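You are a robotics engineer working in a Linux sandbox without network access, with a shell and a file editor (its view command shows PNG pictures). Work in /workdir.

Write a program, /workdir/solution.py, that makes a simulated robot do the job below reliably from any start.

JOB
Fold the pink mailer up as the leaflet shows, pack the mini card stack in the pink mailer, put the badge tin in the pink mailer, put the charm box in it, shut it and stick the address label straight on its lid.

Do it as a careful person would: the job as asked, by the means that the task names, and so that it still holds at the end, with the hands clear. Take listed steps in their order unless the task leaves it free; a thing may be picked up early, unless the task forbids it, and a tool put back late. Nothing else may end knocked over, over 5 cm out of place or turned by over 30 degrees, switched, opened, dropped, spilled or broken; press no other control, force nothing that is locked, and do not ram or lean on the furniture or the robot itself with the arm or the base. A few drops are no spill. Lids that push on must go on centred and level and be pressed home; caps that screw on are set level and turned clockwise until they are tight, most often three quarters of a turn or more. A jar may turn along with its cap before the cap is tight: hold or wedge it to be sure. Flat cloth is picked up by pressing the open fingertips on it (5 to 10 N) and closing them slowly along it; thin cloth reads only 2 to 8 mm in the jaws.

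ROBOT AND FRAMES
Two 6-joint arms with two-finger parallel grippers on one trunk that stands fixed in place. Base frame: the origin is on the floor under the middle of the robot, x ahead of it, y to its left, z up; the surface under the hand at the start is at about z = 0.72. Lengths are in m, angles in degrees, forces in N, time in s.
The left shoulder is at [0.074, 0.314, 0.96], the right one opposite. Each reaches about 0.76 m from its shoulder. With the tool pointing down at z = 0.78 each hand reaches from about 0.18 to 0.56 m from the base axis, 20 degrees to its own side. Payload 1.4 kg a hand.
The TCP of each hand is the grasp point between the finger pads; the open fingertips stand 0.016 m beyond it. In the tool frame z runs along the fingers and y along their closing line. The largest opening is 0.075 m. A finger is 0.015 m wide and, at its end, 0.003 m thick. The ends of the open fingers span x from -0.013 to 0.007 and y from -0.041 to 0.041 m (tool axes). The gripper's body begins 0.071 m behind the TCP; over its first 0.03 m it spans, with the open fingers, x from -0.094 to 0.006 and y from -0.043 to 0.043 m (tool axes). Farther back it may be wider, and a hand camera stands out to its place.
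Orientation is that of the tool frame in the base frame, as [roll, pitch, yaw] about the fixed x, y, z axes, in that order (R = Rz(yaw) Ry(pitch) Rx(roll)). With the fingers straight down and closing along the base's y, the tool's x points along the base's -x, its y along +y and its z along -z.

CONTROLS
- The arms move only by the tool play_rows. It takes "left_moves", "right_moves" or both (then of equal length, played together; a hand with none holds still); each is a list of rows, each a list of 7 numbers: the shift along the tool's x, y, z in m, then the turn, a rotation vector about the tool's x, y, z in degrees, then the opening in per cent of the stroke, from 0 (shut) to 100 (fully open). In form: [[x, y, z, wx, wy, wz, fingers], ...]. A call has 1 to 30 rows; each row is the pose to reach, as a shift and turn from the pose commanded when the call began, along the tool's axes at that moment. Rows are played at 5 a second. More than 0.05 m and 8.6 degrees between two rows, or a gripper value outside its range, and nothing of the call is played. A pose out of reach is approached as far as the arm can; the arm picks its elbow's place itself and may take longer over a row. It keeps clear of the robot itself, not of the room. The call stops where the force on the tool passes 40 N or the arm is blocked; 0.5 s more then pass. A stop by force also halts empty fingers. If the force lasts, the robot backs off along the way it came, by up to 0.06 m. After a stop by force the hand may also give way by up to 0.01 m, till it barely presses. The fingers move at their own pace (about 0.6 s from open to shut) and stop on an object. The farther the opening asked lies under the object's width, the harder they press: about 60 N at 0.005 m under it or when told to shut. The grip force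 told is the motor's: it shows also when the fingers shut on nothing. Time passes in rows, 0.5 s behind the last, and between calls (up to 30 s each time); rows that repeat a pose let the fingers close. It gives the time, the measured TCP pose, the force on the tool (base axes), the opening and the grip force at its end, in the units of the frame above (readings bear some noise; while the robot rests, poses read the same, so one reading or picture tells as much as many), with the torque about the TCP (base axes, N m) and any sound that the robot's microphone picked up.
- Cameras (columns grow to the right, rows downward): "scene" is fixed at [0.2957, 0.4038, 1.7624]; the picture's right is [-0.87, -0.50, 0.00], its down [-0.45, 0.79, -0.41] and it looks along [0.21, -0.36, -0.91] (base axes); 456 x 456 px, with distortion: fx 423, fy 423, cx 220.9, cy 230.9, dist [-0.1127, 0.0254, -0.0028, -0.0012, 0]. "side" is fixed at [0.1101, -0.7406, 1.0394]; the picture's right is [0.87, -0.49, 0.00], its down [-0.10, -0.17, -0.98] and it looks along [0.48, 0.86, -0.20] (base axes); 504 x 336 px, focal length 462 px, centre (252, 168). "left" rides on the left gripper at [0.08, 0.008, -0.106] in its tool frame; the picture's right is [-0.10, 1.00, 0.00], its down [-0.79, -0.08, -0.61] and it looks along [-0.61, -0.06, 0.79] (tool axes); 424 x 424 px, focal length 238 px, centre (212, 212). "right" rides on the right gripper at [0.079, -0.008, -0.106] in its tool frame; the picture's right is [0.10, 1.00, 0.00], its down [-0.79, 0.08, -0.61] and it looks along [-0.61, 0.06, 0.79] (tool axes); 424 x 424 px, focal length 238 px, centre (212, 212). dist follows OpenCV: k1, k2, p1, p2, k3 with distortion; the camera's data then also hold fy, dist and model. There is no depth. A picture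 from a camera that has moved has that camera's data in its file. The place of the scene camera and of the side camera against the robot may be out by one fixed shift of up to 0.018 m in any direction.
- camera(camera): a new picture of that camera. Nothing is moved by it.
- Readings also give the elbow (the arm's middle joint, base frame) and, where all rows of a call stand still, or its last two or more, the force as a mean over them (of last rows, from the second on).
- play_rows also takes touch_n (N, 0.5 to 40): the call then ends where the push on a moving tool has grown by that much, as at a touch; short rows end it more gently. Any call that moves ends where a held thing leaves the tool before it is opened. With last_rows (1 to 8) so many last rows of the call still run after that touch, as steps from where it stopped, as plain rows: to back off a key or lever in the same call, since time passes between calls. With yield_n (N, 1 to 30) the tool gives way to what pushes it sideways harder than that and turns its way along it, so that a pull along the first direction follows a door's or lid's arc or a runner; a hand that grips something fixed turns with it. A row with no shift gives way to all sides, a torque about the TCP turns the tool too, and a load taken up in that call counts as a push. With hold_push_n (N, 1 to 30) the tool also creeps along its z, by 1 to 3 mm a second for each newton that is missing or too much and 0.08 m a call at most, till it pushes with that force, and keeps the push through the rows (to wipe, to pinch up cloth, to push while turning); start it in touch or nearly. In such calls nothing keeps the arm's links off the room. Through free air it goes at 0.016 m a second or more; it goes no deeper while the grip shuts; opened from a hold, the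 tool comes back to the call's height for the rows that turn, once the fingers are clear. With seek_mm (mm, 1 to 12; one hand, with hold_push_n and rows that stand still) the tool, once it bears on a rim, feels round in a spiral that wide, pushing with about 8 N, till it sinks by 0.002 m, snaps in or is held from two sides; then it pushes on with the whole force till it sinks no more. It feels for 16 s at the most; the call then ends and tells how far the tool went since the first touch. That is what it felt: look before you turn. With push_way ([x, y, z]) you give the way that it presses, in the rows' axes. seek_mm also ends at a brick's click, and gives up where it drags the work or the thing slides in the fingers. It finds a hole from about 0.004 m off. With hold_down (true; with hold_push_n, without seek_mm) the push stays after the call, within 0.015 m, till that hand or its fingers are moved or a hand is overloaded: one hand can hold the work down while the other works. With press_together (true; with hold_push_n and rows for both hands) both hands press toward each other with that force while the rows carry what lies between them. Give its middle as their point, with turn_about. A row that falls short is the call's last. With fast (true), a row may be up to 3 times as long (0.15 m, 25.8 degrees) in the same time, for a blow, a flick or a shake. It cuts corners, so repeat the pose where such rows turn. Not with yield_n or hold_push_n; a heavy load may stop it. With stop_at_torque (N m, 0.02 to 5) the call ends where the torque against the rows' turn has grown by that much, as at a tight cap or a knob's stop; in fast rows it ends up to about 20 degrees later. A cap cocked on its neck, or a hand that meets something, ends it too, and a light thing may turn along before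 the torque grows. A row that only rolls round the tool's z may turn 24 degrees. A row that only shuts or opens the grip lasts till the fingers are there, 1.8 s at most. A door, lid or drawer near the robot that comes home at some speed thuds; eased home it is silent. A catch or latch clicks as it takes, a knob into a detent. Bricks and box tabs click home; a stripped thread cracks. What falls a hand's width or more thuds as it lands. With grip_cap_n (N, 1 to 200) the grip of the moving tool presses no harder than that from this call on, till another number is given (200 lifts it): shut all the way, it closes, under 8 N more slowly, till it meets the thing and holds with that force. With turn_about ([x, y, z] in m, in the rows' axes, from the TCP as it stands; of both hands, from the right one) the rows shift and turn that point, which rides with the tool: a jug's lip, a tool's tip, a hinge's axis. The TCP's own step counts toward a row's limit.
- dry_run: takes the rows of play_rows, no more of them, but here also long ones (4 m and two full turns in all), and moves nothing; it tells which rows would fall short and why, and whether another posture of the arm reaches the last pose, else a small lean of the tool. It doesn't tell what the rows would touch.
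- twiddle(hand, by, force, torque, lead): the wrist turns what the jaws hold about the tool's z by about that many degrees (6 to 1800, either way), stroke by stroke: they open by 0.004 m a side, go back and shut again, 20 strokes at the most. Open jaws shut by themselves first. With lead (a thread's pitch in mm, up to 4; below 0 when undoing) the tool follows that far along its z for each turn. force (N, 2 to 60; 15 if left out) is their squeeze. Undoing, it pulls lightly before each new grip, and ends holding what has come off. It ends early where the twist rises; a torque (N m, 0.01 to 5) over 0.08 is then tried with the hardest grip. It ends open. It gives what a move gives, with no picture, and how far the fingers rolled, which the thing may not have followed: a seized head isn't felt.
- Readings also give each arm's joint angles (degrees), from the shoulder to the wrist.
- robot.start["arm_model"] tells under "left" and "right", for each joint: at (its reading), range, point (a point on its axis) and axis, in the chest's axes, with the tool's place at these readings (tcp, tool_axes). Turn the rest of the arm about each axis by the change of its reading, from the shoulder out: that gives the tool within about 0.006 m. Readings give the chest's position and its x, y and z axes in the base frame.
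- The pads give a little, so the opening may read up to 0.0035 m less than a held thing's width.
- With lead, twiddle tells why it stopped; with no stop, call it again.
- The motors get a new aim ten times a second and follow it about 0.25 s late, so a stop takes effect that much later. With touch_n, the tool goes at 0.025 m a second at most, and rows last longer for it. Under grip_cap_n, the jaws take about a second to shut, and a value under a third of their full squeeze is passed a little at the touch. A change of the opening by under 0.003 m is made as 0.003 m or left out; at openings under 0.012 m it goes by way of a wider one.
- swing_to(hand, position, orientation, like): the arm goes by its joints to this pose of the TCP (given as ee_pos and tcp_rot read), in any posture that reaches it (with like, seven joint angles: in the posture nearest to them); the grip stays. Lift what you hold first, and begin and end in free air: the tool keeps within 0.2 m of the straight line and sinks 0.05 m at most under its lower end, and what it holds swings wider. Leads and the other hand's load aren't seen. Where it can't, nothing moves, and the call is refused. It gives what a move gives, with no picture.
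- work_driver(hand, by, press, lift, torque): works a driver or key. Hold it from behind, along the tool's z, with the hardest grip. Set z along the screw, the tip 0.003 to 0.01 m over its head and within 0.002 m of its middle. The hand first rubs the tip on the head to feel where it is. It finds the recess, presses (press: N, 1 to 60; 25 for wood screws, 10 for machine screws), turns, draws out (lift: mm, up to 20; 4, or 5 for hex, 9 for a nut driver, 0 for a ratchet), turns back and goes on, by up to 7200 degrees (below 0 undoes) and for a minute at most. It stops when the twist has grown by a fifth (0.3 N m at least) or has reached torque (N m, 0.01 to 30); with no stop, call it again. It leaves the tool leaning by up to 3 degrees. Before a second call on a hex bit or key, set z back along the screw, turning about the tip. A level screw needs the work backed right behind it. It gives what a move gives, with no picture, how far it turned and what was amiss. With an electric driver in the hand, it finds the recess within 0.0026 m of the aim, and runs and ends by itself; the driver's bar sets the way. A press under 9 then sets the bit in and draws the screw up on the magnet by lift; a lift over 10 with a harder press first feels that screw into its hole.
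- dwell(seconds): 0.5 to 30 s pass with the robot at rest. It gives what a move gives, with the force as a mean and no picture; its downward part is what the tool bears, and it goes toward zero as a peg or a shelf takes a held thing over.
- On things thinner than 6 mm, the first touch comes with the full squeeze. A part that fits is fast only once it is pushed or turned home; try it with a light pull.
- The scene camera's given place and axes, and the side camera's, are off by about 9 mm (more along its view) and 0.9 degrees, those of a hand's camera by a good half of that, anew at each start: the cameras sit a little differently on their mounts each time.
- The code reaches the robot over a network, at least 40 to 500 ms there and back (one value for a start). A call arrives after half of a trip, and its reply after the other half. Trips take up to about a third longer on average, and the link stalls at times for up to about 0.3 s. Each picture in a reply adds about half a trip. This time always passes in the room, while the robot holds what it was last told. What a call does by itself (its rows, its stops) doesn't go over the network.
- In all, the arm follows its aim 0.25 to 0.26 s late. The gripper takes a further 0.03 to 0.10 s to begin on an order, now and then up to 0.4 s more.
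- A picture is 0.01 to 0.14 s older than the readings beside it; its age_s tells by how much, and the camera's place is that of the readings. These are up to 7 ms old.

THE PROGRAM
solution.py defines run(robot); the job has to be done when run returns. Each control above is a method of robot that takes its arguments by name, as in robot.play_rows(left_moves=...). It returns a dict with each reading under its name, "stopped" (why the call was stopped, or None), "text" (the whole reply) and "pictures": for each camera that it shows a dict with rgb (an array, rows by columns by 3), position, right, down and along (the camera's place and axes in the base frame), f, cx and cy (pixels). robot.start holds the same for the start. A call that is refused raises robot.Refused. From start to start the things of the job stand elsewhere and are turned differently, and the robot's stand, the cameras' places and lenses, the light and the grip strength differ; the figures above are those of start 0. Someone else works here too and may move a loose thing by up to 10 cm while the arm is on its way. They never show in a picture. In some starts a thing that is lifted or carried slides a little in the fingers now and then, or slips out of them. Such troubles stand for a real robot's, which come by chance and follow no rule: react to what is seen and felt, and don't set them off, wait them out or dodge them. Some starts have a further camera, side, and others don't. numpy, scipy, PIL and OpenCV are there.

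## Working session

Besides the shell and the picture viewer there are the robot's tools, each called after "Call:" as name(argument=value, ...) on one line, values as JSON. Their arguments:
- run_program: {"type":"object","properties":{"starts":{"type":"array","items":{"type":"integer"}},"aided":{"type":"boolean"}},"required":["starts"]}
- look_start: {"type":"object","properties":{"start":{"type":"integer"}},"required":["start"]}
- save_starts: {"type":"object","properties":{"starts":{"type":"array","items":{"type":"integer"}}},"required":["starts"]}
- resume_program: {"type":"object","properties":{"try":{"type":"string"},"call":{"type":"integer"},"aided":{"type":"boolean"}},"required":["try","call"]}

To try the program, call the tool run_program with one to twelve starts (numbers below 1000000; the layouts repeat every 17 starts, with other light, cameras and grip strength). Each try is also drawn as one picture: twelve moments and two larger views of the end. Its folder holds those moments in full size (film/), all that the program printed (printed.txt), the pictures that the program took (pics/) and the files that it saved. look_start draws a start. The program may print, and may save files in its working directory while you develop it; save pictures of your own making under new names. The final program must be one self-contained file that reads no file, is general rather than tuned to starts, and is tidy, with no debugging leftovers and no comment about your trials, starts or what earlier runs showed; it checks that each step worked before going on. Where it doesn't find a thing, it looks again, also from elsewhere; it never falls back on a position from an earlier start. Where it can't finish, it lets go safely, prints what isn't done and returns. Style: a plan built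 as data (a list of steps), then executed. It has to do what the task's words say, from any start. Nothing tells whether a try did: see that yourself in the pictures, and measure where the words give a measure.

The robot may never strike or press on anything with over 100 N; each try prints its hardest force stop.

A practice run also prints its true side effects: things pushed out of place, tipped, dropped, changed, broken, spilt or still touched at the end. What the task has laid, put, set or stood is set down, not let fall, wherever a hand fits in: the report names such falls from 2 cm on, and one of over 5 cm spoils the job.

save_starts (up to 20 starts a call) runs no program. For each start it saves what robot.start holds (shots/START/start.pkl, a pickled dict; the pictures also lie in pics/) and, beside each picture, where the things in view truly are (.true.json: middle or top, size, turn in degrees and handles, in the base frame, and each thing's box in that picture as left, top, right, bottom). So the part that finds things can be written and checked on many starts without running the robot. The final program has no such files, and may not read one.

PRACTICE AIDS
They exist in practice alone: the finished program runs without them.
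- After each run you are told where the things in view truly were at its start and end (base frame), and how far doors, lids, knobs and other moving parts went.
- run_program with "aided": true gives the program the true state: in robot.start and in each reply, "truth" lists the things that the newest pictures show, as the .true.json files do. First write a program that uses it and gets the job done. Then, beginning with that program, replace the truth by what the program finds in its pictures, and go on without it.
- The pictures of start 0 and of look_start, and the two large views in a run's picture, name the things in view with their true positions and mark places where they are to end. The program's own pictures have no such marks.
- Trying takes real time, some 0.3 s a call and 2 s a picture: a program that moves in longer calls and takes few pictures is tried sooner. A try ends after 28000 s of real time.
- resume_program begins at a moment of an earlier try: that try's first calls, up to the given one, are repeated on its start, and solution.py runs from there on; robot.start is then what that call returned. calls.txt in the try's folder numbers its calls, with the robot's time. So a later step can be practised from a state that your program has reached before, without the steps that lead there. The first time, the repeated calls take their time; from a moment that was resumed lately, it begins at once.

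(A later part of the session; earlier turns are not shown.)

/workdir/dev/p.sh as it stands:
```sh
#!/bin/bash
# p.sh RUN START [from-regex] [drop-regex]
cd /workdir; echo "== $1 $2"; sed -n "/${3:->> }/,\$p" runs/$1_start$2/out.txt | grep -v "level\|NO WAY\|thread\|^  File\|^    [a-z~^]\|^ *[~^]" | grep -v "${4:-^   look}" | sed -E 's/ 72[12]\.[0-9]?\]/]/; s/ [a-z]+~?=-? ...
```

```bash
cd /workdir && cat src/c_cell.py src/x_dev.py
```

```text
# ---------------------------------------------------------------- moving

Stage = namedtuple("Stage", "poses opening mailer touches cost force other", defaults=((), 0.0, FREE, None))
ALONE = ()
ATTITUDES = np.concatenate([attitude(*grid(range(0, 360, 20), np.arange(count) * 360 / count, [lean]))
                            for lean, count in ((0, 1), (12, 6), (24, 12), (36, 16), (48, 18), (60, 22), (70, 24), (80, 24))])
UP = vec(0, 0, 1)
PARK = {s: shift(270, s * 520, 950) @ attitude(s * 20) for s in SIDE}


def pick(stage, index):
    """A stage reduced to some of its variants."""
    return stage._replace(**{field: np.asarray(getattr(stage, field))[index] for field, depth in (("poses", 2), ("cost", 0), ("force", 1))
                             if np.ndim(getattr(stage, field)) > depth})


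def picks(stages, indices):
    return [pick(stage, index) for stage, index in zip(stages, indices)]


def ways_of(stages):
    return [Way(stage.poses, stage.opening, stage.force) for stage in stages]


def placed(attitudes, point, tool_point=FINGERTIP):
    """Tool poses with these attitudes that put a point of the tool at a point of the room."""
    poses = np.array(attitudes)
    poses[..., :3, 3] = point - poses[..., :3, :3] @ tool_point
    return poses


def apart(points, centres, radii):
    """How far each point lies from the nearest of some balls."""
    squares = (points ** 2).sum(-1)[..., None] + (centres ** 2).sum(-1) - 2 * points @ centres.T
    return (np.sqrt(np.abs(squares)) - radii).min(-1)


class Cell:
    """The robot and what is known of the things round it."""

    def __init__(self, robot):
        self.robot = robot
        self.arms = {side: Arm(side, robot.start) for side in SIDE}
        self.mailer = None
        self.blocks = {}        # what the arms keep clear of
        self.places = {}        # where the other things were last seen
        self.casts = {}         # each camera's colour cast
        self.scene_error = np.zeros(6)
        self.sounds = []
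        self.effort = 0.0       # what speaks against the move that was planned last
        self.caution = 0.0      # added to the distance that the arms keep from the robot itself

    def call(self, control, **arguments):
        reply = getattr(self.robot, control)(**arguments)
        if "time_s" in reply:
            for arm in self.arms.values():
                arm.read(reply)
        self.sounds += [reply["sound"]] if reply.get("sound") else []
        return reply

    def wait(self, seconds):
        self.call("dwell", seconds=seconds)

    def anchor(self, side):
        """Make the commanded pose the one where the hand is, after a call that did not run to its end."""
        arm = self.arms[side]
        arm.command, arm.aim, arm.force, arm.drift = arm.reading, arm.joints, FREE, np.zeros(6)
        try:
            self.call("swing_to", hand=arm.name, position=(arm.command[:3, 3] / 1000).tolist(),
                      orientation=Rotation.from_matrix(arm.command[:3, :3]).as_euler("xyz", degrees=True).tolist())
        except self.robot.Refused:
            pass

    def play(self, tracks, **options):
        """Play, for one hand or both, lists of (joint angles, opening, force)."""
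        count = max(map(len, tracks.values()))
        limit = vec(49, 8.4) * (3 if options.get("fast") else 1)
        last = {side: self.arms[side].command for side in tracks}
        rows = []
        for i in range(count):
            steps, grips = {}, {}
            for side, track in tracks.items():
                joints, grips[side], force = track[min(i, len(track) - 1)]
                steps[side] = six_of(inv(last[side]) @ self.arms[side].compensated(joints, force))
            parts = int(max(np.linalg.norm(s.reshape(2, 3), axis=1) @ np.diag(1 / limit) @ e for s in steps.values() for e in np.eye(2))) + 1
            rows += [{side: (last[side] @ pose_of(steps[side] * (k + 1) / parts), grips[side]) for side in tracks} for k in range(parts)]
            last = {side: pose for side, (pose, _) in rows[-1].items()}
        for chunk in (rows[i:i + 30] for i in range(0, len(rows), 30)):
            moves = {}
            for side in tracks:
                arm = self.arms[side]
                moves[arm.name + "_moves"] = [[*(six_of(inv(arm.command) @ row[side][0]) / (1000, 1000, 1000, 1, 1, 1)).tolist(),
                                               float(row[side][1] * 100 / OPEN)] for row in chunk]
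            reply = self.call("play_rows", **moves, **options)
            for side, (pose, grip) in chunk[-1].items():
                self.arms[side].command, self.arms[side].grip = pose, grip
            if reply["stopped"] or any("out of reach" in key for key in reply):
                for side in tracks:
                    self.anchor(side)
                if reply["stopped"]:
                    raise Trouble(f"a move ended early ({reply['stopped']})")
                self.caution = min(self.caution + 10, 30)
                raise OutOfReach("a move fell short")

    def track(self, side, ways, pace, after=()):
        """Rows along straight lines through the ways, `pace` millimetres apart at most, from here or after other rows."""
        arm = self.arms[side]
        joints, grip, force = after[-1] if after else (arm.aim, arm.grip, arm.force)
        pose, rows = arm.true_links(joints)[-1], []
        for way in ways:
            goal = pose if way.pose is None else way.pose
            step = six_of(shift(*-FINGERTIP) @ inv(pose) @ goal @ shift(*FINGERTIP))
            push = way.force - force
            count = int(max(np.linalg.norm(step[:3]) / pace, np.linalg.norm(step[3:]) / min(0.9 * pace, 24), np.linalg.norm(push[:3]) / 5) + 0.999) or 1
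            new_grip = grip if way.grip is None else way.grip
            for share in np.arange(1, count + 1) / count:
                joints, room = arm.solve(pose @ about(FINGERTIP, pose_of(step * share)))
                if room < -3:
                    raise Trouble(f"the {arm.name} hand cannot reach along its way")
                rows.append((joints, new_grip if new_grip < grip else grip + (new_grip - grip) * share, force + push * share))
            pose, grip, force = goal, new_grip, force + push
        return rows

    def move(self, side, *ways, pace=10, rest=0, **options):
        rows = self.track(side, ways, pace)
        self.play({side: rows + rows[-1:] * rest}, **options)

    def margins(self, side, joints, stage, at_least=-np.inf):
        """By how much the arm keeps the distance that it should from each thing, for one posture or several."""
        arm, other = self.arms[side], self.arms[-side]
        centres, radii = arm.balls(arm.true_links(joints), stage.opening)
        aimed = arm.balls(arm.links(arm.strained(joints, stage.force)), stage.opening)[0]
        gaps = {"table": (centres[..., 2] - TABLE, np.clip(0.2 * (BEHIND_TIP - 30), -6, 12)),
                "beam": (np.minimum(BEAM.distance(centres), BEAM.distance(aimed) - self.caution), 16)}
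        gaps.update({name: (block.distance(centres), np.clip(BEHIND_TIP / 2, 8, 22))
                     for name, block in self.blocks.items() if name not in stage.touches})
        if stage.other is not ALONE:
            theirs, opening, force = stage.other or (other.aim, other.grip, other.force)
            gaps["other arm"] = (np.minimum(apart(centres, *other.balls(other.true_links(theirs), opening)),
                                            apart(aimed, *other.balls(other.links(other.strained(theirs, force)), opening))
                                            - self.caution), np.where(BEHIND_TIP < 200, 16, 26))
        if stage.mailer is not None:
            fingers = BEHIND_TIP < 75
            gap = np.empty(centres.shape[:-1])
            gap[..., fingers] = stage.mailer.distance(centres[..., fingers, :], stage.touches)
            gap[..., ~fingers] = stage.mailer.distance(centres[..., ~fingers, :])
            gaps["mailer"] = (gap + 7 * np.minimum(gap - radii, 0), np.clip(0.25 * (BEHIND_TIP - 14), -3, 14))
        return {name: (gap - radii - np.maximum(wanted, at_least)).min(-1) for name, (gap, wanted) in gaps.items()}

    def rate(self, side, stage):
        """Joint angles of a stage's poses, and what speaks against each of them (infinite where it is impossible)."""
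        joints, room = self.arms[side].solve(stage.poses)
        cost = np.where(room > 1, stage.cost + np.maximum(9 - room, 0) ** 2 / 10, np.inf)
        if np.isfinite(cost).any():
            among = np.isfinite(cost)
            short = np.maximum(-np.array(list(self.margins(side, joints[among], pick(stage, among)).values())), 0)
            cost[among] += np.where(short.max(0) < 12, (short ** 2).sum(0) / 4, np.inf)
        return joints, cost

    def rate_alike(self, side, stages):
        """Like `rate` for the last of some stages, but with the worst cost of the same variant in any of them."""
        solved = [self.arms[side].solve(stage.poses) for stage in stages]
        total = np.where(np.min([room for _, room in solved], axis=0) > 1, 0, np.inf)
        for (before, _), (after, _) in zip(solved, solved[1:]):
            total[np.abs(after - before).max(1) > 100] = np.inf
        for stage in stages:
            among = np.flatnonzero(np.isfinite(total))
            if len(among):
                total[among] = np.maximum(total[among], self.rate(side, pick(stage, among))[1])
        return solved[-1][0], total

    def choose(self, side, stages):
        """Of several variants of a move, each given as one pose in every stage, the one that keeps clearest."""
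        return picks(stages, self.thread(side, stages, len(stages) - 1))

    def thread(self, side, stages, alike=0):
        """Which pose to take from each stage, so that the arm keeps clear and moves least on the way through them.

        The first `alike` stages take the same variant as the one that follows them.
        """
        layers, total, before = [], np.zeros(1), None
        for stage in stages[alike:]:
            joints, cost = self.rate_alike(side, stages[:alike + 1]) if before is None else self.rate(side, stage)
            among = np.flatnonzero(np.isfinite(cost))
            if not len(among):
                raise Trouble(f"no clear way for the {SIDE[side]} hand")
            joints = joints[among]
            step = np.zeros((len(among), 1))
            if before is not None:
                step = ((joints ** 2).sum(1)[:, None] + (before ** 2).sum(1) - 2 * joints @ before.T) / 250
            sums = np.where(step < 25, step + step ** 2 / 20, np.inf) + total
            layers.append((among, sums.argmin(1)))
            total, before = sums.min(1) + cost[among], joints
            if not np.isfinite(total).any():
                raise Trouble(f"no smooth way for the {SIDE[side]} hand")
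        index, chosen, self.effort = total.argmin(), [], total.min()
        for among, previous in layers[::-1]:
            chosen.insert(0, among[index])
            index = previous[index]
        return chosen[:1] * alike + chosen

    def follow(self, side, stages, **options):
        self.move(side, *ways_of(stages), **options)

    def route(self, side, goal, opening):
        """Corners of a path, straight in the joints, that keeps clear of everything."""
        arm = self.arms[side]
        start = arm.aim

        def margins(joints):
            return np.min(list(self.margins(side, joints, Stage(None, opening, self.mailer), 14).values()), axis=0)

        def advance(a, b):
            """The share of the way from a to b that is clear; less room will do near the path's two ends."""
            shares = np.linspace(0, 1, int(np.abs(b - a).max() / 2.5) + 2)
            path = a + np.outer(shares, b - a)
            need = np.min([np.full(len(path), 4.0)] + [m - 2 + 0.4 * np.abs(path - end).max(1) for end, m in ends], axis=0)
            blocked = np.flatnonzero(margins(path) < need)
            return shares[max(blocked[0] - 2, 0)] if len(blocked) else 1.0

        def grow(tree, toward, most):
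            branch = min(tree, key=lambda nodes: np.linalg.norm(nodes[-1] - toward))
            step = toward - branch[-1]
            step *= min(1, most / (np.linalg.norm(step) + 1e-6))
            share = advance(branch[-1], branch[-1] + step)
            if share:
                tree.append(branch + [branch[-1] + share * step])
            return share

        ends = list(zip((start, goal), margins(np.array([start, goal]))))
        trees, random = ([[start]], [[goal]]), np.random.default_rng(0)
        anchors = np.array([start, goal, (start + goal) / 2, arm.solve(PARK[side])[0]])
        joined = grow(trees[0], goal, np.inf) == 1
        for i in range(1500):
            if joined:
                break
            sample = anchors[random.integers(4)] + random.normal(size=6) * random.uniform(5, 35) + vec(0, -12, 0, 0, 0, 0)
            if grow(trees[i % 2], np.clip(sample, JOINT_RANGE[0] + (5, 5, 10, 5, 15, 5), JOINT_RANGE[1] - (5, 5, 5, 5, 15, 5)), 40):
                joined = grow(trees[1 - i % 2], trees[i % 2][-1][-1], np.inf) == 1
        if not joined:
            raise Trouble(f"no free path for the {arm.name} hand")
        nodes = trees[0][-1] + trees[1][-1][-2::-1]
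        corners = [nodes.pop(0)]
        while nodes:
            skipped = next((i for i in range(len(nodes) - 1, 0, -1) if advance(corners[-1], nodes[i]) == 1), 0)
            corners.append(nodes[skipped])
            nodes = nodes[skipped + 1:]
        return corners

    def travel(self, side, pose, grip=None, pace=12, tries=3):
        """Go through free air to a pose."""
        arm = self.arms[side]
        grip = arm.grip if grip is None else grip
        corners = self.route(side, arm.solve(pose)[0], max(grip, arm.grip))
        rows = []
        for a, b in zip(corners, corners[1:]):
            count = int(np.linalg.norm((b - a) * (1.5, 1.5, 1.5, 1, 1, 0.8)) / pace) + 2
            shares = np.arange(1, count + 1) / count
            rows += [(a + (b - a) * share, grip, FREE) for share in 0.5 * shares + 0.25 * (1 - cos(180 * shares))]
        try:
            self.play({side: rows}, fast=True)
        except OutOfReach:
            if tries == 1:
                raise
            self.travel(side, pose, grip, pace, tries - 1)

    def park(self, side):
        if np.abs(self.arms[side].target - PARK[side]).max() > 5:
            self.travel(side, PARK[side])
# ---- development only
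import os, pickle, sys, time
np.set_printoptions(precision=1, suppress=True, linewidth=200)
OUT=open('out.txt','w')
def say(*a): print(*a,file=OUT); OUT.flush()
START=int(os.getcwd().split('start')[-1]) if 'start' in os.getcwd() else 0
CAL={6:{LEFT:[.2,.3,.3,2.9,-.1,1.8,17.6,2.9,-5,-.3,-.9,-.1],RIGHT:[-.9,.2,0,.9,-2,-2.8,3.9,2.9,-3.4,.1,-.8,-.2]}}
short=lambda n:''.join(w[0] for w in n.split())
LONG={short(n):n for n in PANELS}
def ang(**a): return {LONG[k]:v for k,v in a.items()}
KEEP=None
class Dev(Cell):
    told=0; n=0; t=0; G=np.eye(4); step=None
    def __init__(s,robot):
        s.mock=type(robot).__name__=='Sim'; s.truth={}
        if s.mock: globals().update(JOINT_SAG=np.zeros(6),JOINT_PLAY=np.zeros(6))
        if robot.start['time_s']>1 and not s.mock:
            import glob
            for f in sorted(glob.glob(f'/workdir/runs/*_start{START}/ck_*.pkl'),reverse=True):
                d=pickle.load(open(f,'rb'))
                if abs(d['t']-robot.start['time_s'])<.01: break
            else: raise SystemExit('no checkpoint')
            blank=pickle.load(open(f'/workdir/shots/{START%17}/start.pkl','rb')); Cell.__init__(s,type('R',(),{'start':blank})); s.robot=robot
            arms=d.pop('arms'); m=d.pop('mailer'); s.blocks={k:Block(*v) for k,v in d.pop('blocks').items()}; s.__dict__.update(d); s.mailer=Mailer(*m); say('resumed',f,s.step)
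            for k in SIDE: s.arms[k].__dict__.update(arms[k])
        else: Cell.__init__(s,robot)
        s.note(robot.start)
    def checkpoint(s,step):
        s.step=step
        if s.mock: return
        s.wait(.5); d={k:v for k,v in s.__dict__.items() if k not in('robot',)}
        d.update(arms={k:a.__dict__ for k,a in s.arms.items()},mailer=(s.mailer.pose,s.mailer.angles),blocks={k:(b.pose,b.size) for k,b in s.blocks.items()})
        pickle.dump(d,open(f'ck_{s.n:04d}.pkl','wb')); say(f'CHECKPOINT #{s.n} t{s.t:.0f} {step}')
    def looked(s,p,m,a,doubts):
        t=s.true_mailer(); d=six_of(inv(t.pose)@m.pose)
        say(f'   look #{s.n} {len(a)} {a.mean() if len(a) else 0:.2f} d{d} moved{six_of(inv(s.mailer.pose)@m.pose)[[0,1,5]]} ±{doubts["pose"]:.1f} '+' '.join(f"{short(n)}={m.angles[n]:.0f}±{v:.0f}({t.angles[n]:.0f})" for n,v in doubts.items() if n!='pose' and(v>1.5 or abs(m.angles[n]-t.angles[n])>2 or abs(m.angles[n]-s.mailer.angles[n])>2)))
        im=p.rgb.copy(); im[p.hidden>0]=im[p.hidden>0]*.8+(0,0,30); im=cv2.resize(im.astype('uint8'),None,fx=1.5,fy=1.5,interpolation=cv2.INTER_CUBIC)[...,::-1].copy()
        e=visible_edges(p,m); o,c=edge_offsets(p,e,3)
        for q,oo,cc in zip(e.pixels,o,c): cv2.circle(im,tuple(int(v) for v in ((q+.5)*1.5-.5)*8),9,(0,160,0) if cc>.4 and abs(oo)<1.5 else (0,255,255) if cc>.4 else (0,0,255),-1,cv2.LINE_AA,3)
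        cv2.imwrite(f'look_{s.n:04d}.jpg',im); pickle.dump(dict(rgb=p.rgb.astype('uint8'),hidden=np.packbits(p.hidden>0),pose=p.pose,focal=p.focal,centre=p.centre,distortion=p.distortion,guess=(s.mailer.pose,s.mailer.angles),found=(m.pose,m.angles),true=(t.pose,t.angles)),open(f'look_{s.n:04d}.pkl','wb'))
    def note(s,r):
        s.fresh=set()
        for t in r.get('truth') or []: n=t['name'].replace('pink mailer ',''); s.truth[n]=t; s.fresh.add(n)
        s.t=r.get('time_s',s.t)
    def call(s,c,**k):
        r=Cell.call(s,c,**k); s.n+=1; s.note(r)
        if TEXT: say('TEXT',s.n,[k for k in r if not k.startswith(('left_','right_'))],[l for l in r['text'].split('\n') if not l.startswith(('left_','right_','chest','time_s'))])
        if r.get('sound'): say('   SOUND #%d'%s.n,r['sound'])
        if r.get('stopped') or any('out of reach' in k for k in r): say('   STOP #%d'%s.n,r.get('stopped'),[r[k] for k in r if 'out of reach' in k])
        return r
    def true_mailer(s):
        m=s.truth['pink mailer']; return Mailer(s.G@flat_pose(1000*m['centre'][0],1000*m['centre'][1],m['yaw']+90),{n:t['now'] for n,t in s.truth.items() if n in PANELS})
    def cheat(s,*cams):
        for c in cams: s.call('camera',camera=c)
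        s.mailer=s.true_mailer()
    def show(s,tag,side=None,cam=None,pt=FINGERTIP):
        if cam: s.call('camera',camera=cam)
        m=s.truth['pink mailer']; o=f'#{s.n} t{s.t:.0f} {tag}'
        if side:
            a=s.arms[side]; B=inv(s.mailer.pose); o+=f' tip{apply(B@a.pose,pt)} err{apply(B@a.pose,pt)-apply(B@a.target,pt)} F{B[:3,:3]@a.load} w{a.width:.1f} lag {np.linalg.norm(six_of(inv(a.reading)@a.command).reshape(2,3),axis=1).round()}'
        say(o,'|',np.array(m['centre'])*1000,round(m['yaw']+90,1),m['tilt'],' '.join(f"{short(n)}{'' if n in s.fresh else '~'}={t['now']:.{0 if abs(t['now'])>9 else 1}f}" for n,t in s.truth.items() if 'now' in t and abs(t['now'])>.45))
    def thread(s,side,stages,alike=0): return s.planned(Cell.thread,side,stages,alike)
    def route(s,side,goal,opening):
        t=time.time(); r=Cell.route(s,side,goal,opening)
        if VERBOSE and time.time()-t>1.5: say(f'   route {SIDE[side]} {time.time()-t:.1f}s',len(r))
        return r
    def planned(s,f,side,stages,*a):
        t=time.time()
        try: r=f(s,side,stages,*a)
        except Trouble:
            say('   NO WAY',SIDE[side],np.r_[s.mailer.pose[:2,3],heading_of(s.mailer.pose)].round())
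            for j,st in enumerate(stages if VERBOSE>1 and not s.told else []):
                s.told=1
                q,room=s.arms[side].solve(st.poses); k=(room>1)&np.isfinite(st.cost)
                if not k.any(): say('    ',j,'unreachable',room.max().round(1)); continue
                M=s.margins(side,q[k],pick(st,k)); w=np.min(list(M.values()),0); i=w.argmax(); say('    ',j,'reach',k.sum(),'free',(w>-12).sum(),{n:round(v[i]) for n,v in M.items() if v[i]<0})
            raise
        if VERBOSE:
            w={}; rooms=[]; A=[]
            for j,st in enumerate(picks(stages,r)):
                q,room=s.arms[side].solve(st.poses); rooms.append(room)
                for n,v in s.margins(side,q,st).items():
                    if v<w.get(n,(-1,))[0]: w[n]=(round(float(v)),j)
                R=(inv(flat_pose(0,0,heading_of(s.mailer.pose)))@st.poses)[:3,:3] if s.mailer else st.poses; tw,ln=atan(R[1,2],R[0,2]),np.degrees(np.arccos(np.clip(-R[2,2],-1,1))); U=inv(attitude(0,tw,ln))[:3,:3]@R
                a=f'{wrap(-atan(U[1,0],U[0,0])):.0f}/{tw:.0f}/{ln:.0f}'
                if VERBOSE>2: say('     ',j,q.round(0),room.round(0),a)
                if not A or A[-1]!=a: A.append(a)
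            say(f'   {f.__name__} {SIDE[side]} {time.time()-t:.1f}s room {min(rooms):.0f} effort {s.effort:.0f}',w,' '.join(A if VERBOSE>1 else A[:1]+A[1:][-1:]))
        return r
    def observe(s,tag='',*a,**k):
        if not s.mock: s.call('camera',camera='scene')
        guess=s.mailer; true=s.true_mailer()
        s.mailer=Mailer(true.pose,{**(guess.angles if guess else {}),**{n:a for n,a in true.angles.items() if n in s.fresh}}); s.show(tag)
    def trace(s,tag,side=None,cam=None,pt=FINGERTIP):
        if VERBOSE: s.show(tag,side,None if s.mock else cam,pt)
    def begin(s):
        if s.step: return
        s.cheat()
        for k in SIDE: s.park(k)
        if s.mock:
            for n,(P,) in pickle.load(open('/workdir/dev/places.pkl','rb'))[s.robot.layout].items(): note_place(s,n,P)
            if not CALIBRATE: return
        def surv():
            p=photograph(s)
            for n in THINGS:
                miss=survey(s,p,[n]); t=s.truth.get(n); P=s.places.get(n)
                say('   ',n,round(p.rating,2),miss or np.r_[P[:2,3],heading_of(P)],t and not miss and np.r_[(inv(s.G)@P)[:2,3]-1000*np.array(t['centre'][:2]),wrap(heading_of(P)-t['yaw']-90*(n=='address label'),180)])
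        if not s.mock: surv()
        calibrate(s); s.G=s.mailer.pose@inv(s.true_mailer().pose)
        if not s.mock: surv()
        say('L',s.arms[LEFT].errors,'\nR',s.arms[RIGHT].errors,'\nG',six_of(inv(s.true_mailer().pose)@s.G@s.true_mailer().pose)); s.checkpoint('calibrated')
real_look=look
def look(c,side=None,choices=(),moved=14.0):
    if c.mock and not CALIBRATE: c.cheat(); return {}
    try: d=real_look(c,side,choices,moved)
    except Trouble:
        if not RESCUE: raise
        say('   LOOK FAILED'); d={}
    if RESCUE:
        t=c.true_mailer(); e=six_of(inv(t.pose)@c.mailer.pose); bad={n:a for n,a in t.angles.items() if n in c.fresh and abs(a-c.mailer.angles[n])>8}
        if bad: say('   RESCUE',{short(n):(round(c.mailer.angles[n]),a) for n,a in bad.items()}); c.mailer=c.mailer.folded(bad)
        if np.abs(e).max()>7: say('   RESCUE',e); c.mailer=c.mailer.folded({},t.pose)
    return d
def steps(c,*todo):
    names=[' '.join([t[0].__name__]+[str(a) for a in t[1:3] if not isinstance(a,tuple)]) for t in todo]
    for n,t in list(zip(names,todo))[names.index(c.step)+1 if c.step in names else 0:]:
        for attempt in range(2):
            say('>>',n)
            try: t[0](c,*t[1:]); break
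            except Trouble as e:
                say('   TROUBLE',e)
                if attempt: raise
                for k in SIDE: c.move(k,Way(None,max(c.arms[k].grip,20)),rest=1,grip_cap_n=200); lift_off(c,k)
                c.observe('recovered')
                for k in SIDE: c.park(k)
                c.observe('recovered')
        c.show('done'); c.checkpoint(n)
RESCUE=1; VERBOSE=1; TEXT=0; CALIBRATE=0
def run(robot):
    import traceback
    c=Dev(robot)
    try: main(c)
    except Exception: say(''.join(traceback.format_exc().splitlines(True)[-7:]))
```

```bash
cd /workdir && W=190 dev/p.sh 046 8 ">> carry_over" "^   look\| in tip" | head -90
```

```text
== 046 8
>> carry_over 1 150
 slide 65 [-36.3 41.7 -11.1]
 slide 20 [14.7 -5.6 -3.9]
 RESCUE [-2.6 -10.9 0.1 -0.2 0.3 -0.8]
#245 t456 held tip[17.4 66.7 32. ] err[5. 0.5 2.2] F[4.1 0.8 3.7] w0.0 | [380. -150. ] 29.0 0 fw=23 bw=137 lbe=-4.7 llw=14
#249 t463 done | [380. -150. ] 29.0 0 fw=23 bw=79 llw=14
CHECKPOINT #250 t464 carry_over 1 150
>> carry_over -1 150
#264 t511 held tip[-19.3 -37.3 29.6] err[-7.2 2.7 0.5] F[-6.8 0.7 7.2] w0.0 | [386. -148. ] 33.0 0 fw=138 rfe=-5.4 lfe=-5.4 bw=77 llw=14
#268 t517 done | [386. -148. ] 33.0 0 fw=82 bw=77 llw=14
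CHECKPOINT #269 t519 carry_over -1 150
>> fold_ear -1 -1
#286 t553 done | [387. -149. ] 33.0 0 fw=70 rfe=94 bw=77 llw=14
CHECKPOINT #287 t555 fold_ear -1 -1
>> fold_ear -1 1
 slide 85 [33.6 -73.2 8.9]
 slide 8 [-6. -5.1 -0.8]
#311 t618 done | [327. -100. ] 24.0 0 fw=73 bw=65 rbe=94
CHECKPOINT #312 t619 fold_ear -1 1
>> fold_ear 1 -1
 slide 120 [-35.6 98.1 19.5]
 slide 7 [-7.3 -0. 0.2]
 RESCUE {'lfe': (40, 96.2)}
#336 t678 done | [364. -194. ] 5.0 0 fw=68 rfe=94 lfe=96 bw=65 rbe=94
CHECKPOINT #337 t680 fold_ear 1 -1
>> fold_ear 1 1
 RESCUE {'lbe': (64, 91.9)}
#355 t718 done | [364. -194. ] 5.0 0 fw=68 rfe=94 lfe=96 bw=62 rbe=94 lbe=92
CHECKPOINT #356 t719 fold_ear 1 1
>> pry left inner wall
#366 t734 in 53 tip[27. 185.5 5.6] err[2.2 -0.1 0.7] F[-2.5 1.3 15.9] w65.0 | [364. -192. ] 5.0 0 fw=68 lfe=96 bw=63 lbe=92 llw=14
#368 t736 up tip[24.4 184.3 24.6] err[-0.5 10.6 -2.2] F[-2. 3.6 12.6] w55.5 | [364. -192. ] 4.0 0 fw=68 lfe=96 bw=63 lwt=2.6 liw=36 lbe=92 llw=14
#378 t748 in 52 tip[25.4 186.2 4.1] err[0.6 0.6 0.7] F[-0.9 0.9 14.2] w65.0 | [364. -189. ] 5.0 0 fw=68 lfe=96 bw=63 liw=13 lbe=92 llw=14
#380 t750 up tip[22.4 182.4 24. ] err[-2.5 9.9 -0.5] F[-1.7 2.3 13.1] w56.8 | [364. -190. ] 5.0 0 fw=68 lfe=96 bw=63 liw=51 lbe=92 llw=14
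#386 t757 done | [364. -190. ] 5.0 0 fw=68 lfe=96 bw=64 liw=22 lbe=92 llw=14
CHECKPOINT #387 t758 pry left inner wall
>> roll_in 1
#399 t806 roll tip[-18.4 215.1 7.7] err[-2.2 1.7 -0.6] F[-1.3 1.7 1.9] w0.0 | [364. -190. ] 5.0 0 fw=68 rfe=94 lfe=96 bw=64 rbe=94 liw=22
#401 t808 roll tip[5.2 199.7 24.1] err[-4.6 3.6 -3.8] F[-1.8 0.8 3.4] w0.0 | [364. -190. ] 5.0 0 fw=68 rfe=94 lfe=96 bw=64 rbe=94 low=3.6 lwt=3.7 liw=29
#403 t811 roll tip[-24.2 169.6 25.8] err[0.9 2.7 -1.8] F[0.9 1.1 0. ] w0.0 | [364. -190. ] 5.0 0 fw=68 rfe=94 lfe=96 bw=64 rbe=94 low=11 lwt=8.1 liw=39 lbe=92
#405 t813 roll tip[4.5 152.4 13.1] err[-5.3 8.4 -6. ] F[-2.5 4.8 2.2] w0.0 | [365. -191. ] 5.0 0 fw=68 rfe=94 lfe=96 bw=64 rbe=94 low=15 lwt=4.9 liw=30 lbe=92
#407 t815 roll tip[-9.5 131.7 35. ] err[6.6 4.1 -3.7] F[3. -0.4 -3.2] w0.0 | [365. -191. ] 5.0 0 fw=68 rfe=94 lfe=96 bw=64 rbe=94 low=41 liw=22 lbe=92
#409 t816 roll tip[-14.9 115.1 47. ] err[1.2 6.4 -4.5] F[-0. 1.9 -2.3] w0.0 | [365. -191. ] 5.0 0 fw=68 rfe=94 lfe=96 bw=64 rbe=94 low=63 liw=22 lbe=92
#411 t818 roll tip[-16. 95.6 52.7] err[0.2 5.2 -2.8] F[0.7 2.1 -1.3] w0.0 | [365. -191. ] 5.0 0 fw=68 rfe=94 lfe=96 bw=64 rbe=94 low=86 liw=22 lbe=92
#413 t820 roll tip[-16.5 89.8 83.7] err[-0.4 5.9 -5.9] F[-0.5 0.8 -2.5] w0.0 | [365. -191. ] 5.0 0 fw=68 rfe=94 lfe=96 bw=64 rbe=94 low=88 liw=22 lbe=92
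#415 t821 roll tip[-16.6 80.2 86.9] err[-0.5 7.1 -3.6] F[-1.7 5.4 0.7] w0.0 | [365. -191. ] 5.0 0 fw=68 rfe=94 lfe=96 bw=64 rbe=94 low=93 lwt=3.6 liw=26 lbe=95
#417 t822 roll tip[-16.1 77.9 79.5] err[-0. 8.1 0.3] F[-1.9 6.1 2.9] w0.0 | [365. -191. ] 5.0 0 fw=68 rfe=94 lfe=107 bw=64 rbe=94 low=96 lwt=4.6 liw=27 lbe=105
#419 t823 roll tip[-15.1 89.9 81.3] err[1. 5.1 1.5] F[-0.8 1.2 1.2] w30.2 | [365. -191. ] 5.0 0 fw=68 rfe=94 lfe=116 bw=64 rbe=94 low=98 lwt=5.9 liw=31 lbe=110
#421 t825 roll tip[-15. 103.5 80.6] err[1.1 2.3 2.5] F[1.2 -3.6 1.1] w63.0 | [365. -191. ] 5.0 0 fw=67 rfe=94 lfe=117 bw=63 rbe=94 low=99 lwt=6.2 liw=32 lbe=111
#423 t827 roll tip[-14.8 101.6 63.6] err[1.2 3. 1. ] F[-1.2 1.7 3.6] w66.0 | [365. -191. ] 5.0 0 fw=67 rfe=94 lfe=117 bw=63 rbe=94 low=99 lwt=6.5 liw=32 lbe=111
#425 t828 roll tip[-16. 82.3 60.4] err[0.1 6.2 2.4] F[1.8 0.6 4.5] w43.0 | [365. -191. ] 5.0 0 fw=66 rfe=94 lfe=149 bw=62 rbe=94 low=107 lwt=11 liw=33 lbe=141
#427 t830 roll tip[-15.8 74.3 63.3] err[0.3 -0.2 20. ] F[-2.3 6.6 7.4] w34.0 | [365. -191. ] 5.0 0 fw=62 rfe=94 lfe=153 bw=60 rbe=94 low=111 lwt=31 liw=38 lbe=148
#429 t832 roll tip[-14.2 64.2 61.8] err[1.9 -18.3 29.3] F[-2.5 2.1 8.3] w14.0 | [365. -191. ] 5.0 0 fw=60 rfe=94 lfe=152 bw=58 rbe=94 low=112 lwt=43 liw=37 lbe=148
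#431 t834 pinch tip[-13.5 60.7 62.3] err[2.7 -22. 30. ] F[-1.8 0.6 8.2] w0.0 | [365. -191. ] 5.0 0 fw=57 rfe=94 lfe=152 bw=56 rbe=94 low=114 lwt=42 liw=24 lbe=149
#432 t834 pinch tip[-13.5 60.7 62.3] err[2.7 -22. 30. ] F[-1.8 0.6 8.2] w0.0 | [365. -191. ] 5.0 0 fw=57 rfe=94 lfe=152 bw=56 rbe=94 low=114 lwt=42 liw=24 lbe=149
#434 t836 pinch tip[-13.3 60.2 62.2] err[3. -22.7 29.9] F[-2.1 1.4 8. ] w0.0 | [365. -191. ] 5.0 0 fw=56 rfe=94 lfe=152 bw=55 rbe=94 low=114 lwt=41 liw=24 lbe=149
#435 t836 pinch tip[-13.3 60.2 62.2] err[3. -22.7 29.9] F[-2.1 1.4 8. ] w0.0 | [365. -191. ] 5.0 0 fw=56 rfe=94 lfe=152 bw=55 rbe=94 low=114 lwt=41 liw=24 lbe=149
#437 t838 pinch tip[-13.2 60.1 61.9] err[3.2 -23. 29.7] F[-2. 1.1 7.6] w0.0 | [365. -191. ] 5.0 0 fw=55 rfe=94 lfe=152 bw=54 rbe=94 low=114 lwt=40 liw=24 lbe=149
#438 t838 pinch tip[-13.2 60.1 61.9] err[3.2 -23. 29.7] F[-2. 1.1 7.6] w0.0 | [365. -191. ] 5.0 0 fw=55 rfe=94 lfe=152 bw=54 rbe=94 low=114 lwt=40 liw=24 lbe=149
#440 t840 open tip[-13.2 67.7 59. ] err[3.3 -15.7 26.9] F[-1.4 1.3 7.4] w26.0 | [365. -191. ] 5.0 0 fw=54 rfe=94 lfe=156 bw=53 rbe=94 low=117 lwt=48 liw=25 lbe=155
#445 t852 done | [367. -190. ] 4.0 0 fw=66 rfe=94 rbe=94
CHECKPOINT #446 t854 roll_in 1
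>> pry right inner wall
#455 t867 in 53 tip[25.8 -183.9 5.8] err[1. 1.3 0.2] F[-0.8 -0.4 13.6] w73.0 | [367. -190. ] 4.0 0 fw=66 rfe=94 bw=61 rbe=94
#457 t869 up tip[20.1 -173.9 22.3] err[-4.8 -0.6 -4.9] F[2.4 0.4 9.3] w52.0 | [368. -189. ] 3.0 0 fw=66 rfe=94 bw=61 rbe=94
#467 t881 in 53 tip[25.3 -183.9 5.6] err[0.5 1.3 0.2] F[-0.9 -1.3 12.9] w70.3 | [367. -185. ] 2.0 0 fw=66 rfe=94 bw=63 rbe=94
#469 t883 up tip[22.2 -173.5 22.7] err[-2.7 -0.4 -4.1] F[1. -0.3 7.3] w54.5 | [367. -183. ] 2.0 0 fw=66 rfe=94 bw=63 rbe=94
#479 t894 in 53 tip[25. -184. 5.6] err[0.2 1.2 0.1] F[-0. -1.5 12.2] w70.7 | [366. -179. ] 1.0 0 fw=66 rfe=94 bw=64 rbe=94
#481 t896 up tip[20. -173.8 22.3] err[-4.9 -0.7 -4.7] F[-0.3 -1.4 8.3] w53.0 | [365. -178. ] 0.0 0 fw=66 rfe=94 bw=64 rbe=94
#491 t908 in 53 tip[24.9 -184. 5.1] err[0.1 1.2 -0.4] F[-1.5 -0.9 9.7] w70.3 | [365. -175. ] 0.0 0 fw=66 rfe=94 bw=64 rbe=94
#493 t910 up tip[22.9 -175. 22.5] err[-2. -1.8 -4.5] F[0.9 -1.9 5.2] w52.7 | [364. -174. ] -1.0 0 fw=66 rfe=94 bw=64 rbe=94
#503 t921 in 53 tip[25.8 -184.4 5.1] err[1. 0.9 -0.1] F[-1.8 -1. 12.4] w70.5 | [364. -171. ] -2.0 0 fw=66 rfe=94 bw=65 rbe=94
#505 t923 up tip[22.6 -177.9 25.1] err[-2.3 -4.8 -1.5] F[1.4 -2.1 5.7] w56.8 | [363. -167. ] -2.0 0 fw=66 rfe=94 rwt=8.5 bw=65 riw=28 rbe=94
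#515 t934 in 53 tip[27.5 -183.7 5.6] err[2.7 1.6 0.4] F[-0.4 -0.9 11.4] w73.0 | [363. -165. ] -3.0 0 fw=66 rfe=94 bw=65 riw=7.7 rbe=94
#517 t937 up tip[21.2 -173.1 21.3] err[-3.7 -0.6 -4.9] F[0.1 0.9 9.5] w52.0 | [362. -164. ] -3.0 0 fw=66 rfe=94 bw=65 riw=8.8 rbe=94
 TROUBLE the right inner wall does not come up
#528 t949 recovered | [362. -163. ] -4.0 0 fw=66 rfe=94 bw=65 riw=8.8 rbe=94
#531 t954 recovered | [362. -163. ] -4.0 0 fw=66 rfe=94 riw=8.8 rbe=94
>> pry right inner wall
#540 t966 in 53 tip[0.1 -188.2 4.5] err[0.3 -3. -0.3] F[-1.9 0.2 10.3] w52.2 | [362. -160. ] -4.0 0 fw=66 rfe=94 rwt=-2.2 bw=65 riw=2.6 rbe=94
#542 t968 up tip[-5.8 -178.4 20.8] err[-5.6 -5.2 -5.1] F[-0. -3.6 6. ] w51.5 | [361. -156. ] -5.0 0 fw=66 rfe=94 rwt=-2.2 bw=65 riw=3.4 rbe=94
#552 t980 in 53 tip[0.3 -183.8 2.9] err[0.5 1.4 0.3] F[-0. -2.1 17.1] w70.3 | [360. -149. ] -7.0 0 fw=66 rfe=94 bw=66 riw=6.8 rbe=94
#554 t983 up tip[-5.3 -177.6 20.9] err[-5.2 -4.1 -3.1] F[-1.2 -1. 7.6] w53.5 | [360. -145. ] -7.0 0 fw=66 rfe=94 bw=66 riw=12 rbe=94
#565 t995 in 52 tip[0.3 -182.9 2.8] err[0.5 2.3 -0.1] F[-0.1 -0.7 16.9] w70.3 | [360. -143. ] -7.0 0 fw=66 rfe=94 bw=65 riw=12 rbe=94
#567 t997 up tip[-2.6 -178.8 23.8] err[-2.5 -5.9 -0. ] F[-0.2 -0.4 10.9] w58.3 | [360. -140. ] -7.0 0 fw=66 rfe=94 rwt=3.2 bw=65 riw=49 rbe=94
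#573 t1004 done | [360. -138. ] -8.0 0 fw=66 rfe=94 bw=65 riw=20 rbe=94
CHECKPOINT #574 t1005 pry right inner wall
>> roll_in -1
#586 t1054 roll tip[-18.4 -205.3 13.7] err[-2.4 3.1 2.1] F[-0.1 -2. -0.8] w0.0 | [360. -138. ] -8.0 0 fw=66 lfe=95 bw=65 riw=21 low=60 lwt=22 liw=23 lbe=91
```

```bash
cd /workdir && W=170 dev/p.sh 046 8 ">> roll_in -1" "^   look" | head -32; grep -h "thread" runs/046_start8/out.txt | tail -6 | cut -c1-200; for s in 6 15 11; do W=170 dev/p.sh 046 $s ">> carry_over -1" "^   look" | head -14; done
```

```text
== 046 8
>> roll_in -1
#584 t1053 in tip[-17.1 -223.6 13.5] err[-1. 0.8 1.9] F[0.3 -1.7 0.9] w0.0 | [360. -138. ] -8.0 0 fw=66 lfe=95 bw=65 riw=20 low=60 lwt=22 liw=23 lbe=91
#586 t1054 roll tip[-18.4 -205.3 13.7] err[-2.4 3.1 2.1] F[-0.1 -2. -0.8] w0.0 | [360. -138. ] -8.0 0 fw=66 lfe=95 bw=65 riw=21 low=60 lwt=22 liw=23 lbe=91
#588 t1056 roll tip[6. -189.2 32.9] err[-4. 2.3 -0.1] F[-0.2 -0.2 -1.5] w0.0 | [362. -137. ] -7.0 0 fw=66 row=6.1 rwt=5.4 lfe=95 bw=66 riw=29 low=60 lwt=22 liw=23 lbe=91
#590 t1058 roll tip[-22.3 -167.2 29.5] err[2.7 -1.6 0.9] F[0.5 -3.4 -2.9] w0.0 | [362. -137. ] -7.0 0 fw=66 rfe=94 row=14 rwt=6.3 lfe=95 riw=30 low=60 lwt=22 liw=23 lbe=9
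#592 t1060 roll tip[15.8 -148.5 16.7] err[5.9 -4.4 -1.7] F[-1.2 -3.7 0.8] w0.0 | [363. -137. ] -6.0 0 fw=66 rfe=94 row=18 rwt=4.4 lfe=95 riw=24 rbe=94 low=60 lwt=22 lbe=9
#594 t1063 roll tip[-12.4 -131.3 35.9] err[3.7 -2.2 -1.4] F[-1.2 -3.3 -2.3] w0.0 | [363. -137. ] -6.0 0 fw=66 rfe=94 row=43 lfe=95 riw=20 rbe=94 low=60 lwt=22 lbe=91
#596 t1064 roll tip[-15.5 -111.3 48.6] err[0.6 -0.8 -2.4] F[0.1 -0.9 -2.4] w0.0 | [363. -137. ] -6.0 0 fw=66 rfe=94 row=68 lfe=95 riw=20 rbe=94 low=60 lwt=22 lbe=91
#598 t1066 roll tip[-15.4 -90.5 54.6] err[0.7 0.4 -1. ] F[-0.3 -1.5 -2.2] w0.0 | [363. -137. ] -6.0 0 fw=66 rfe=94 row=90 lfe=95 riw=20 rbe=94 low=60 lwt=22 lbe=91
#600 t1068 roll tip[-15.9 -83.2 88. ] err[0.2 -0.7 -0.8] F[-0.7 -1.5 -2.4] w0.0 | [363. -137. ] -6.0 0 fw=66 rfe=94 row=89 rwt=2.3 lfe=95 riw=21 rbe=94 low=60 lwt=22 lbe=
#602 t1069 roll tip[-15.3 -73.9 88.9] err[0.9 -2.4 0.4] F[2.3 -1.6 -0.9] w0.0 | [363. -137. ] -6.0 0 fw=66 rfe=95 row=92 rwt=4.8 lfe=95 riw=26 rbe=94 low=60 lwt=22 lbe=91
#604 t1071 roll tip[-14.7 -69.6 83.2] err[1.5 0.1 3.8] F[-1.4 -0.7 1.7] w0.0 | [363. -137. ] -6.0 0 fw=67 rfe=96 row=93 rwt=10 lfe=95 riw=37 rbe=96 low=60 lwt=22 lbe=91
#606 t1072 roll tip[-14.5 -84.3 82.6] err[1.7 0.4 2.7] F[-1.1 -2.6 2.7] w30.2 | [363. -137. ] -6.0 0 fw=67 rfe=104 row=96 rwt=8.3 lfe=95 riw=34 rbe=103 low=60 lwt=22 lbe=
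#608 t1074 roll tip[-13.6 -98.9 81.2] err[2.6 2.2 2.8] F[-3.3 -0.6 2.2] w62.5 | [363. -137. ] -6.0 0 fw=67 rfe=106 row=96 rwt=8.2 lfe=95 riw=34 rbe=105 low=60 lwt=22 lbe=
#610 t1075 roll tip[-13.9 -95.5 66. ] err[2.1 3. 3.2] F[1. 0.2 3.4] w65.5 | [363. -137. ] -6.0 0 fw=67 rfe=106 row=97 rwt=9.0 lfe=95 riw=35 rbe=106 low=60 lwt=22 lbe=91
#612 t1077 roll tip[-15.3 -78.8 62.8] err[0.8 -2.7 4.6] F[0.3 -3.3 2.7] w42.5 | [363. -137. ] -6.0 0 fw=66 rfe=134 row=104 rwt=13 lfe=95 riw=36 rbe=131 low=60 lwt=22 lbe=
#614 t1078 roll tip[-15.2 -68.9 54.7] err[0.9 5.5 11.3] F[-3. -1.9 8.1] w33.5 | [363. -137. ] -6.0 0 fw=65 rfe=148 row=108 rwt=58 lfe=95 riw=39 rbe=145 low=60 lwt=22 lbe=
#616 t1080 roll tip[-14.6 -63.5 56.1] err[1.6 18.8 23.6] F[-0.5 0.1 16. ] w16.8 | [363. -137. ] -6.0 0 fw=63 rfe=148 row=108 rwt=62 lfe=95 riw=33 rbe=146 low=60 lwt=22 lb
#618 t1082 pinch tip[-14.7 -63.2 56. ] err[1.5 19.1 23.5] F[-1.5 0.5 16.9] w17.0 | [363. -137. ] -6.0 0 fw=62 rfe=146 row=108 rwt=63 lfe=95 riw=32 rbe=146 low=60 lwt=22 l
#619 t1082 pinch tip[-14.7 -63.2 56. ] err[1.5 19.1 23.5] F[-1.5 0.5 16.9] w17.0 | [363. -137. ] -6.0 0 fw=62 rfe=146 row=108 rwt=63 lfe=95 riw=32 rbe=146 low=60 lwt=22 l
#621 t1085 pinch tip[-14.7 -63.3 56. ] err[1.7 19.1 23.5] F[1. 0.3 15.6] w16.5 | [363. -137. ] -6.0 0 fw=62 rfe=146 row=108 rwt=63 lfe=95 riw=32 rbe=146 low=60 lwt=22 lbe
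#622 t1085 pinch tip[-14.7 -63.3 56. ] err[1.7 19.1 23.5] F[1. 0.3 15.6] w16.5 | [363. -137. ] -6.0 0 fw=62 rfe=146 row=108 rwt=63 lfe=95 riw=32 rbe=146 low=60 lwt=22 lbe
#624 t1087 pinch tip[-12.7 -64.4 58.8] err[3.8 18.1 26.4] F[-3.4 1.9 17. ] w0.0 | [363. -137. ] -6.0 0 fw=61 rfe=149 row=111 rwt=63 lfe=95 riw=22 rbe=150 low=60 lwt=22 lb
#625 t1087 pinch tip[-12.7 -64.4 58.8] err[3.8 18.1 26.4] F[-3.4 1.9 17. ] w0.0 | [363. -137. ] -6.0 0 fw=60 rfe=149 row=111 rwt=63 lfe=95 riw=22 rbe=150 low=60 lwt=22 lb
#627 t1089 open tip[-9.9 -64.7 48.8] err[6.7 17.9 16.4] F[-0.5 1.9 6.8] w26.2 | [363. -137. ] -6.0 0 fw=60 rfe=151 row=111 rwt=82 lfe=95 riw=30 rbe=150 low=60 lwt=22 lbe=
 RESCUE {'riw': (36, 22.0)}
#632 t1102 done | [363. -137. ] -6.0 0 fw=66 rfe=94 row=64 rwt=42 riw=22 rbe=94
CHECKPOINT #633 t1103 roll_in -1
   thread right 0.9s room 10 effort 69 {'mailer': (-5, 5), 'address label': (-5, 5), 'table': (-5, 5), 'other arm': (-2, 17)} -40/33/60 0/-0/0
   thread left 0.7s room 25 effort 32 {'mailer': (-11, 1), 'other arm': (-6, 8)} 0/-60/12
   thread right 0.6s room 2 effort 76 {'address label': (-6, 1), 'mailer': (-9, 5)} 0/67/36 0/0/4
   thread left 0.7s room 31 effort 33 {'mailer': (-6, 19), 'other arm': (-8, 8)} 0/-0/48
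   thread right 0.8s room 2 effort 76 {'address label': (-6, 1), 'mailer': (-9, 5)} 0/67/36 0/0/4
   thread left 0.7s room 31 effort 33 {'mailer': (-6, 19), 'other arm': (-8, 8)} 0/-0/48
== 046 6
>> carry_over -1 150
#199 t414 in tip[-126.9 -60.7 3.5] err[-0.7 -0.7 -0.7] F[-1.3 -1.3 1.3] w0.0 | [391. -46.] 16.0 0 fw=18 bw=80 llw=10
 STOP #200 row 24 (right hand): the force on the tool passed its limit at 49 N 
 TROUBLE a move ended early (row 24 (right hand): the force on the tool passed its limit at 49 N 
#206 t428 recovered | [434. -28.] 34.0 0 fw=21 bw=76 llw=10
#209 t437 recovered | [434. -28.] 34.0 0 llw=10
>> carry_over -1 150
#217 t458 in tip[-122.1 -59.8 7.2] err[-0.9 0.1 -1.8] F[-2.7 -0.4 3.1] w0.0 | [434. -28.] 34.0 0 fw=21 bw=76 llw=10
#220 t480 held tip[-15.4 -41.6 16.8] err[-3.9 -1.7 -11.2] F[-0.8 -0.9 1.1] w0.0 | [467. 12. 733.] 53.0 12 fw=22 bw=71 llw=10
 RESCUE {'fw': (50, 21.2)}
#225 t487 done | [465. 10.] 53.0 0 fw=21 bw=73 llw=10
CHECKPOINT #226 t490 carry_over -1 150
>> fold_ear -1 -1
== 046 15
>> carry_over -1 135
#210 t358 in tip[-125.5 -58.6 6.5] err[-0.1 1.4 -0.5] F[-0.3 -1.1 2.3] w0.0 | [392. -47.] 11.0 0 fw=22 bw=77 llw=16
#213 t375 held tip[-36.6 -43.7 20.7] err[-16.2 -3.7 -17.7] F[-3.7 -0.5 0.6] w0.0 | [410. -47.] 21.0 0 fw=66 bw=74 llw=16
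 RESCUE {'fw': (71, 35.9)}
#217 t382 done | [410. -47.] 22.0 0 fw=36 bw=73 llw=16
CHECKPOINT #218 t383 carry_over -1 135
>> fold_ear -1 -1
 STOP #227 None ["row 3 (row 3: the arm would meet the robot's body; short by 0.007 m and 1.0 degrees)"]
 TROUBLE a move fell short
#233 t413 recovered | [412. -48.] 22.0 0 fw=36 bw=73 llw=16
#236 t422 recovered | [412. -48.] 22.0 0
>> fold_ear -1 -1
#245 t444 in tip[-80.1 -122.1 0.1] err[-1. -2.2 3.7] F[-15.8 -9.8 15.4] w0.0 | [412. -48.] 22.0 0 fw=36 bw=73
== 046 11
>> carry_over -1 135
 slide 62 [-59.5 14. -2.8]
 slide 18 [13.9 -9.1 -2.3]
#192 t334 in tip[-122.2 -61.3 3.7] err[3.1 -1.3 0.8] F[-2. -2.7 6.3] w0.0 | [415. -96.] 17.0 0 fw=16 llw=11 bw=63
#195 t351 held tip[-44.4 -44.4 11.9] err[-24.9 -4.4 -25.4] F[-7.4 -1.8 2.5] w0.0 | [424. -95.] 23.0 0 fw=66 rfe=4.7 bw=63
 RESCUE {'fw': (95, 36.0)}
#199 t357 done | [424. -95.] 23.0 0 fw=36 llw=11 bw=62
CHECKPOINT #200 t359 carry_over -1 135
>> fold_ear -1 -1
#210 t383 in tip[-77.8 -125.9 1.2] err[2. -6.6 5.6] F[-1.6 -0.8 3.6] w0.0 | [424. -95.] 23.0 0 fw=36 bw=62
 RESCUE {'rfe': (40, 93.2)}
#217 t398 done | [424. -95.] 23.0 0 fw=30 rfe=93 llw=11 bw=62
CHECKPOINT #218 t400 fold_ear -1 -1
```

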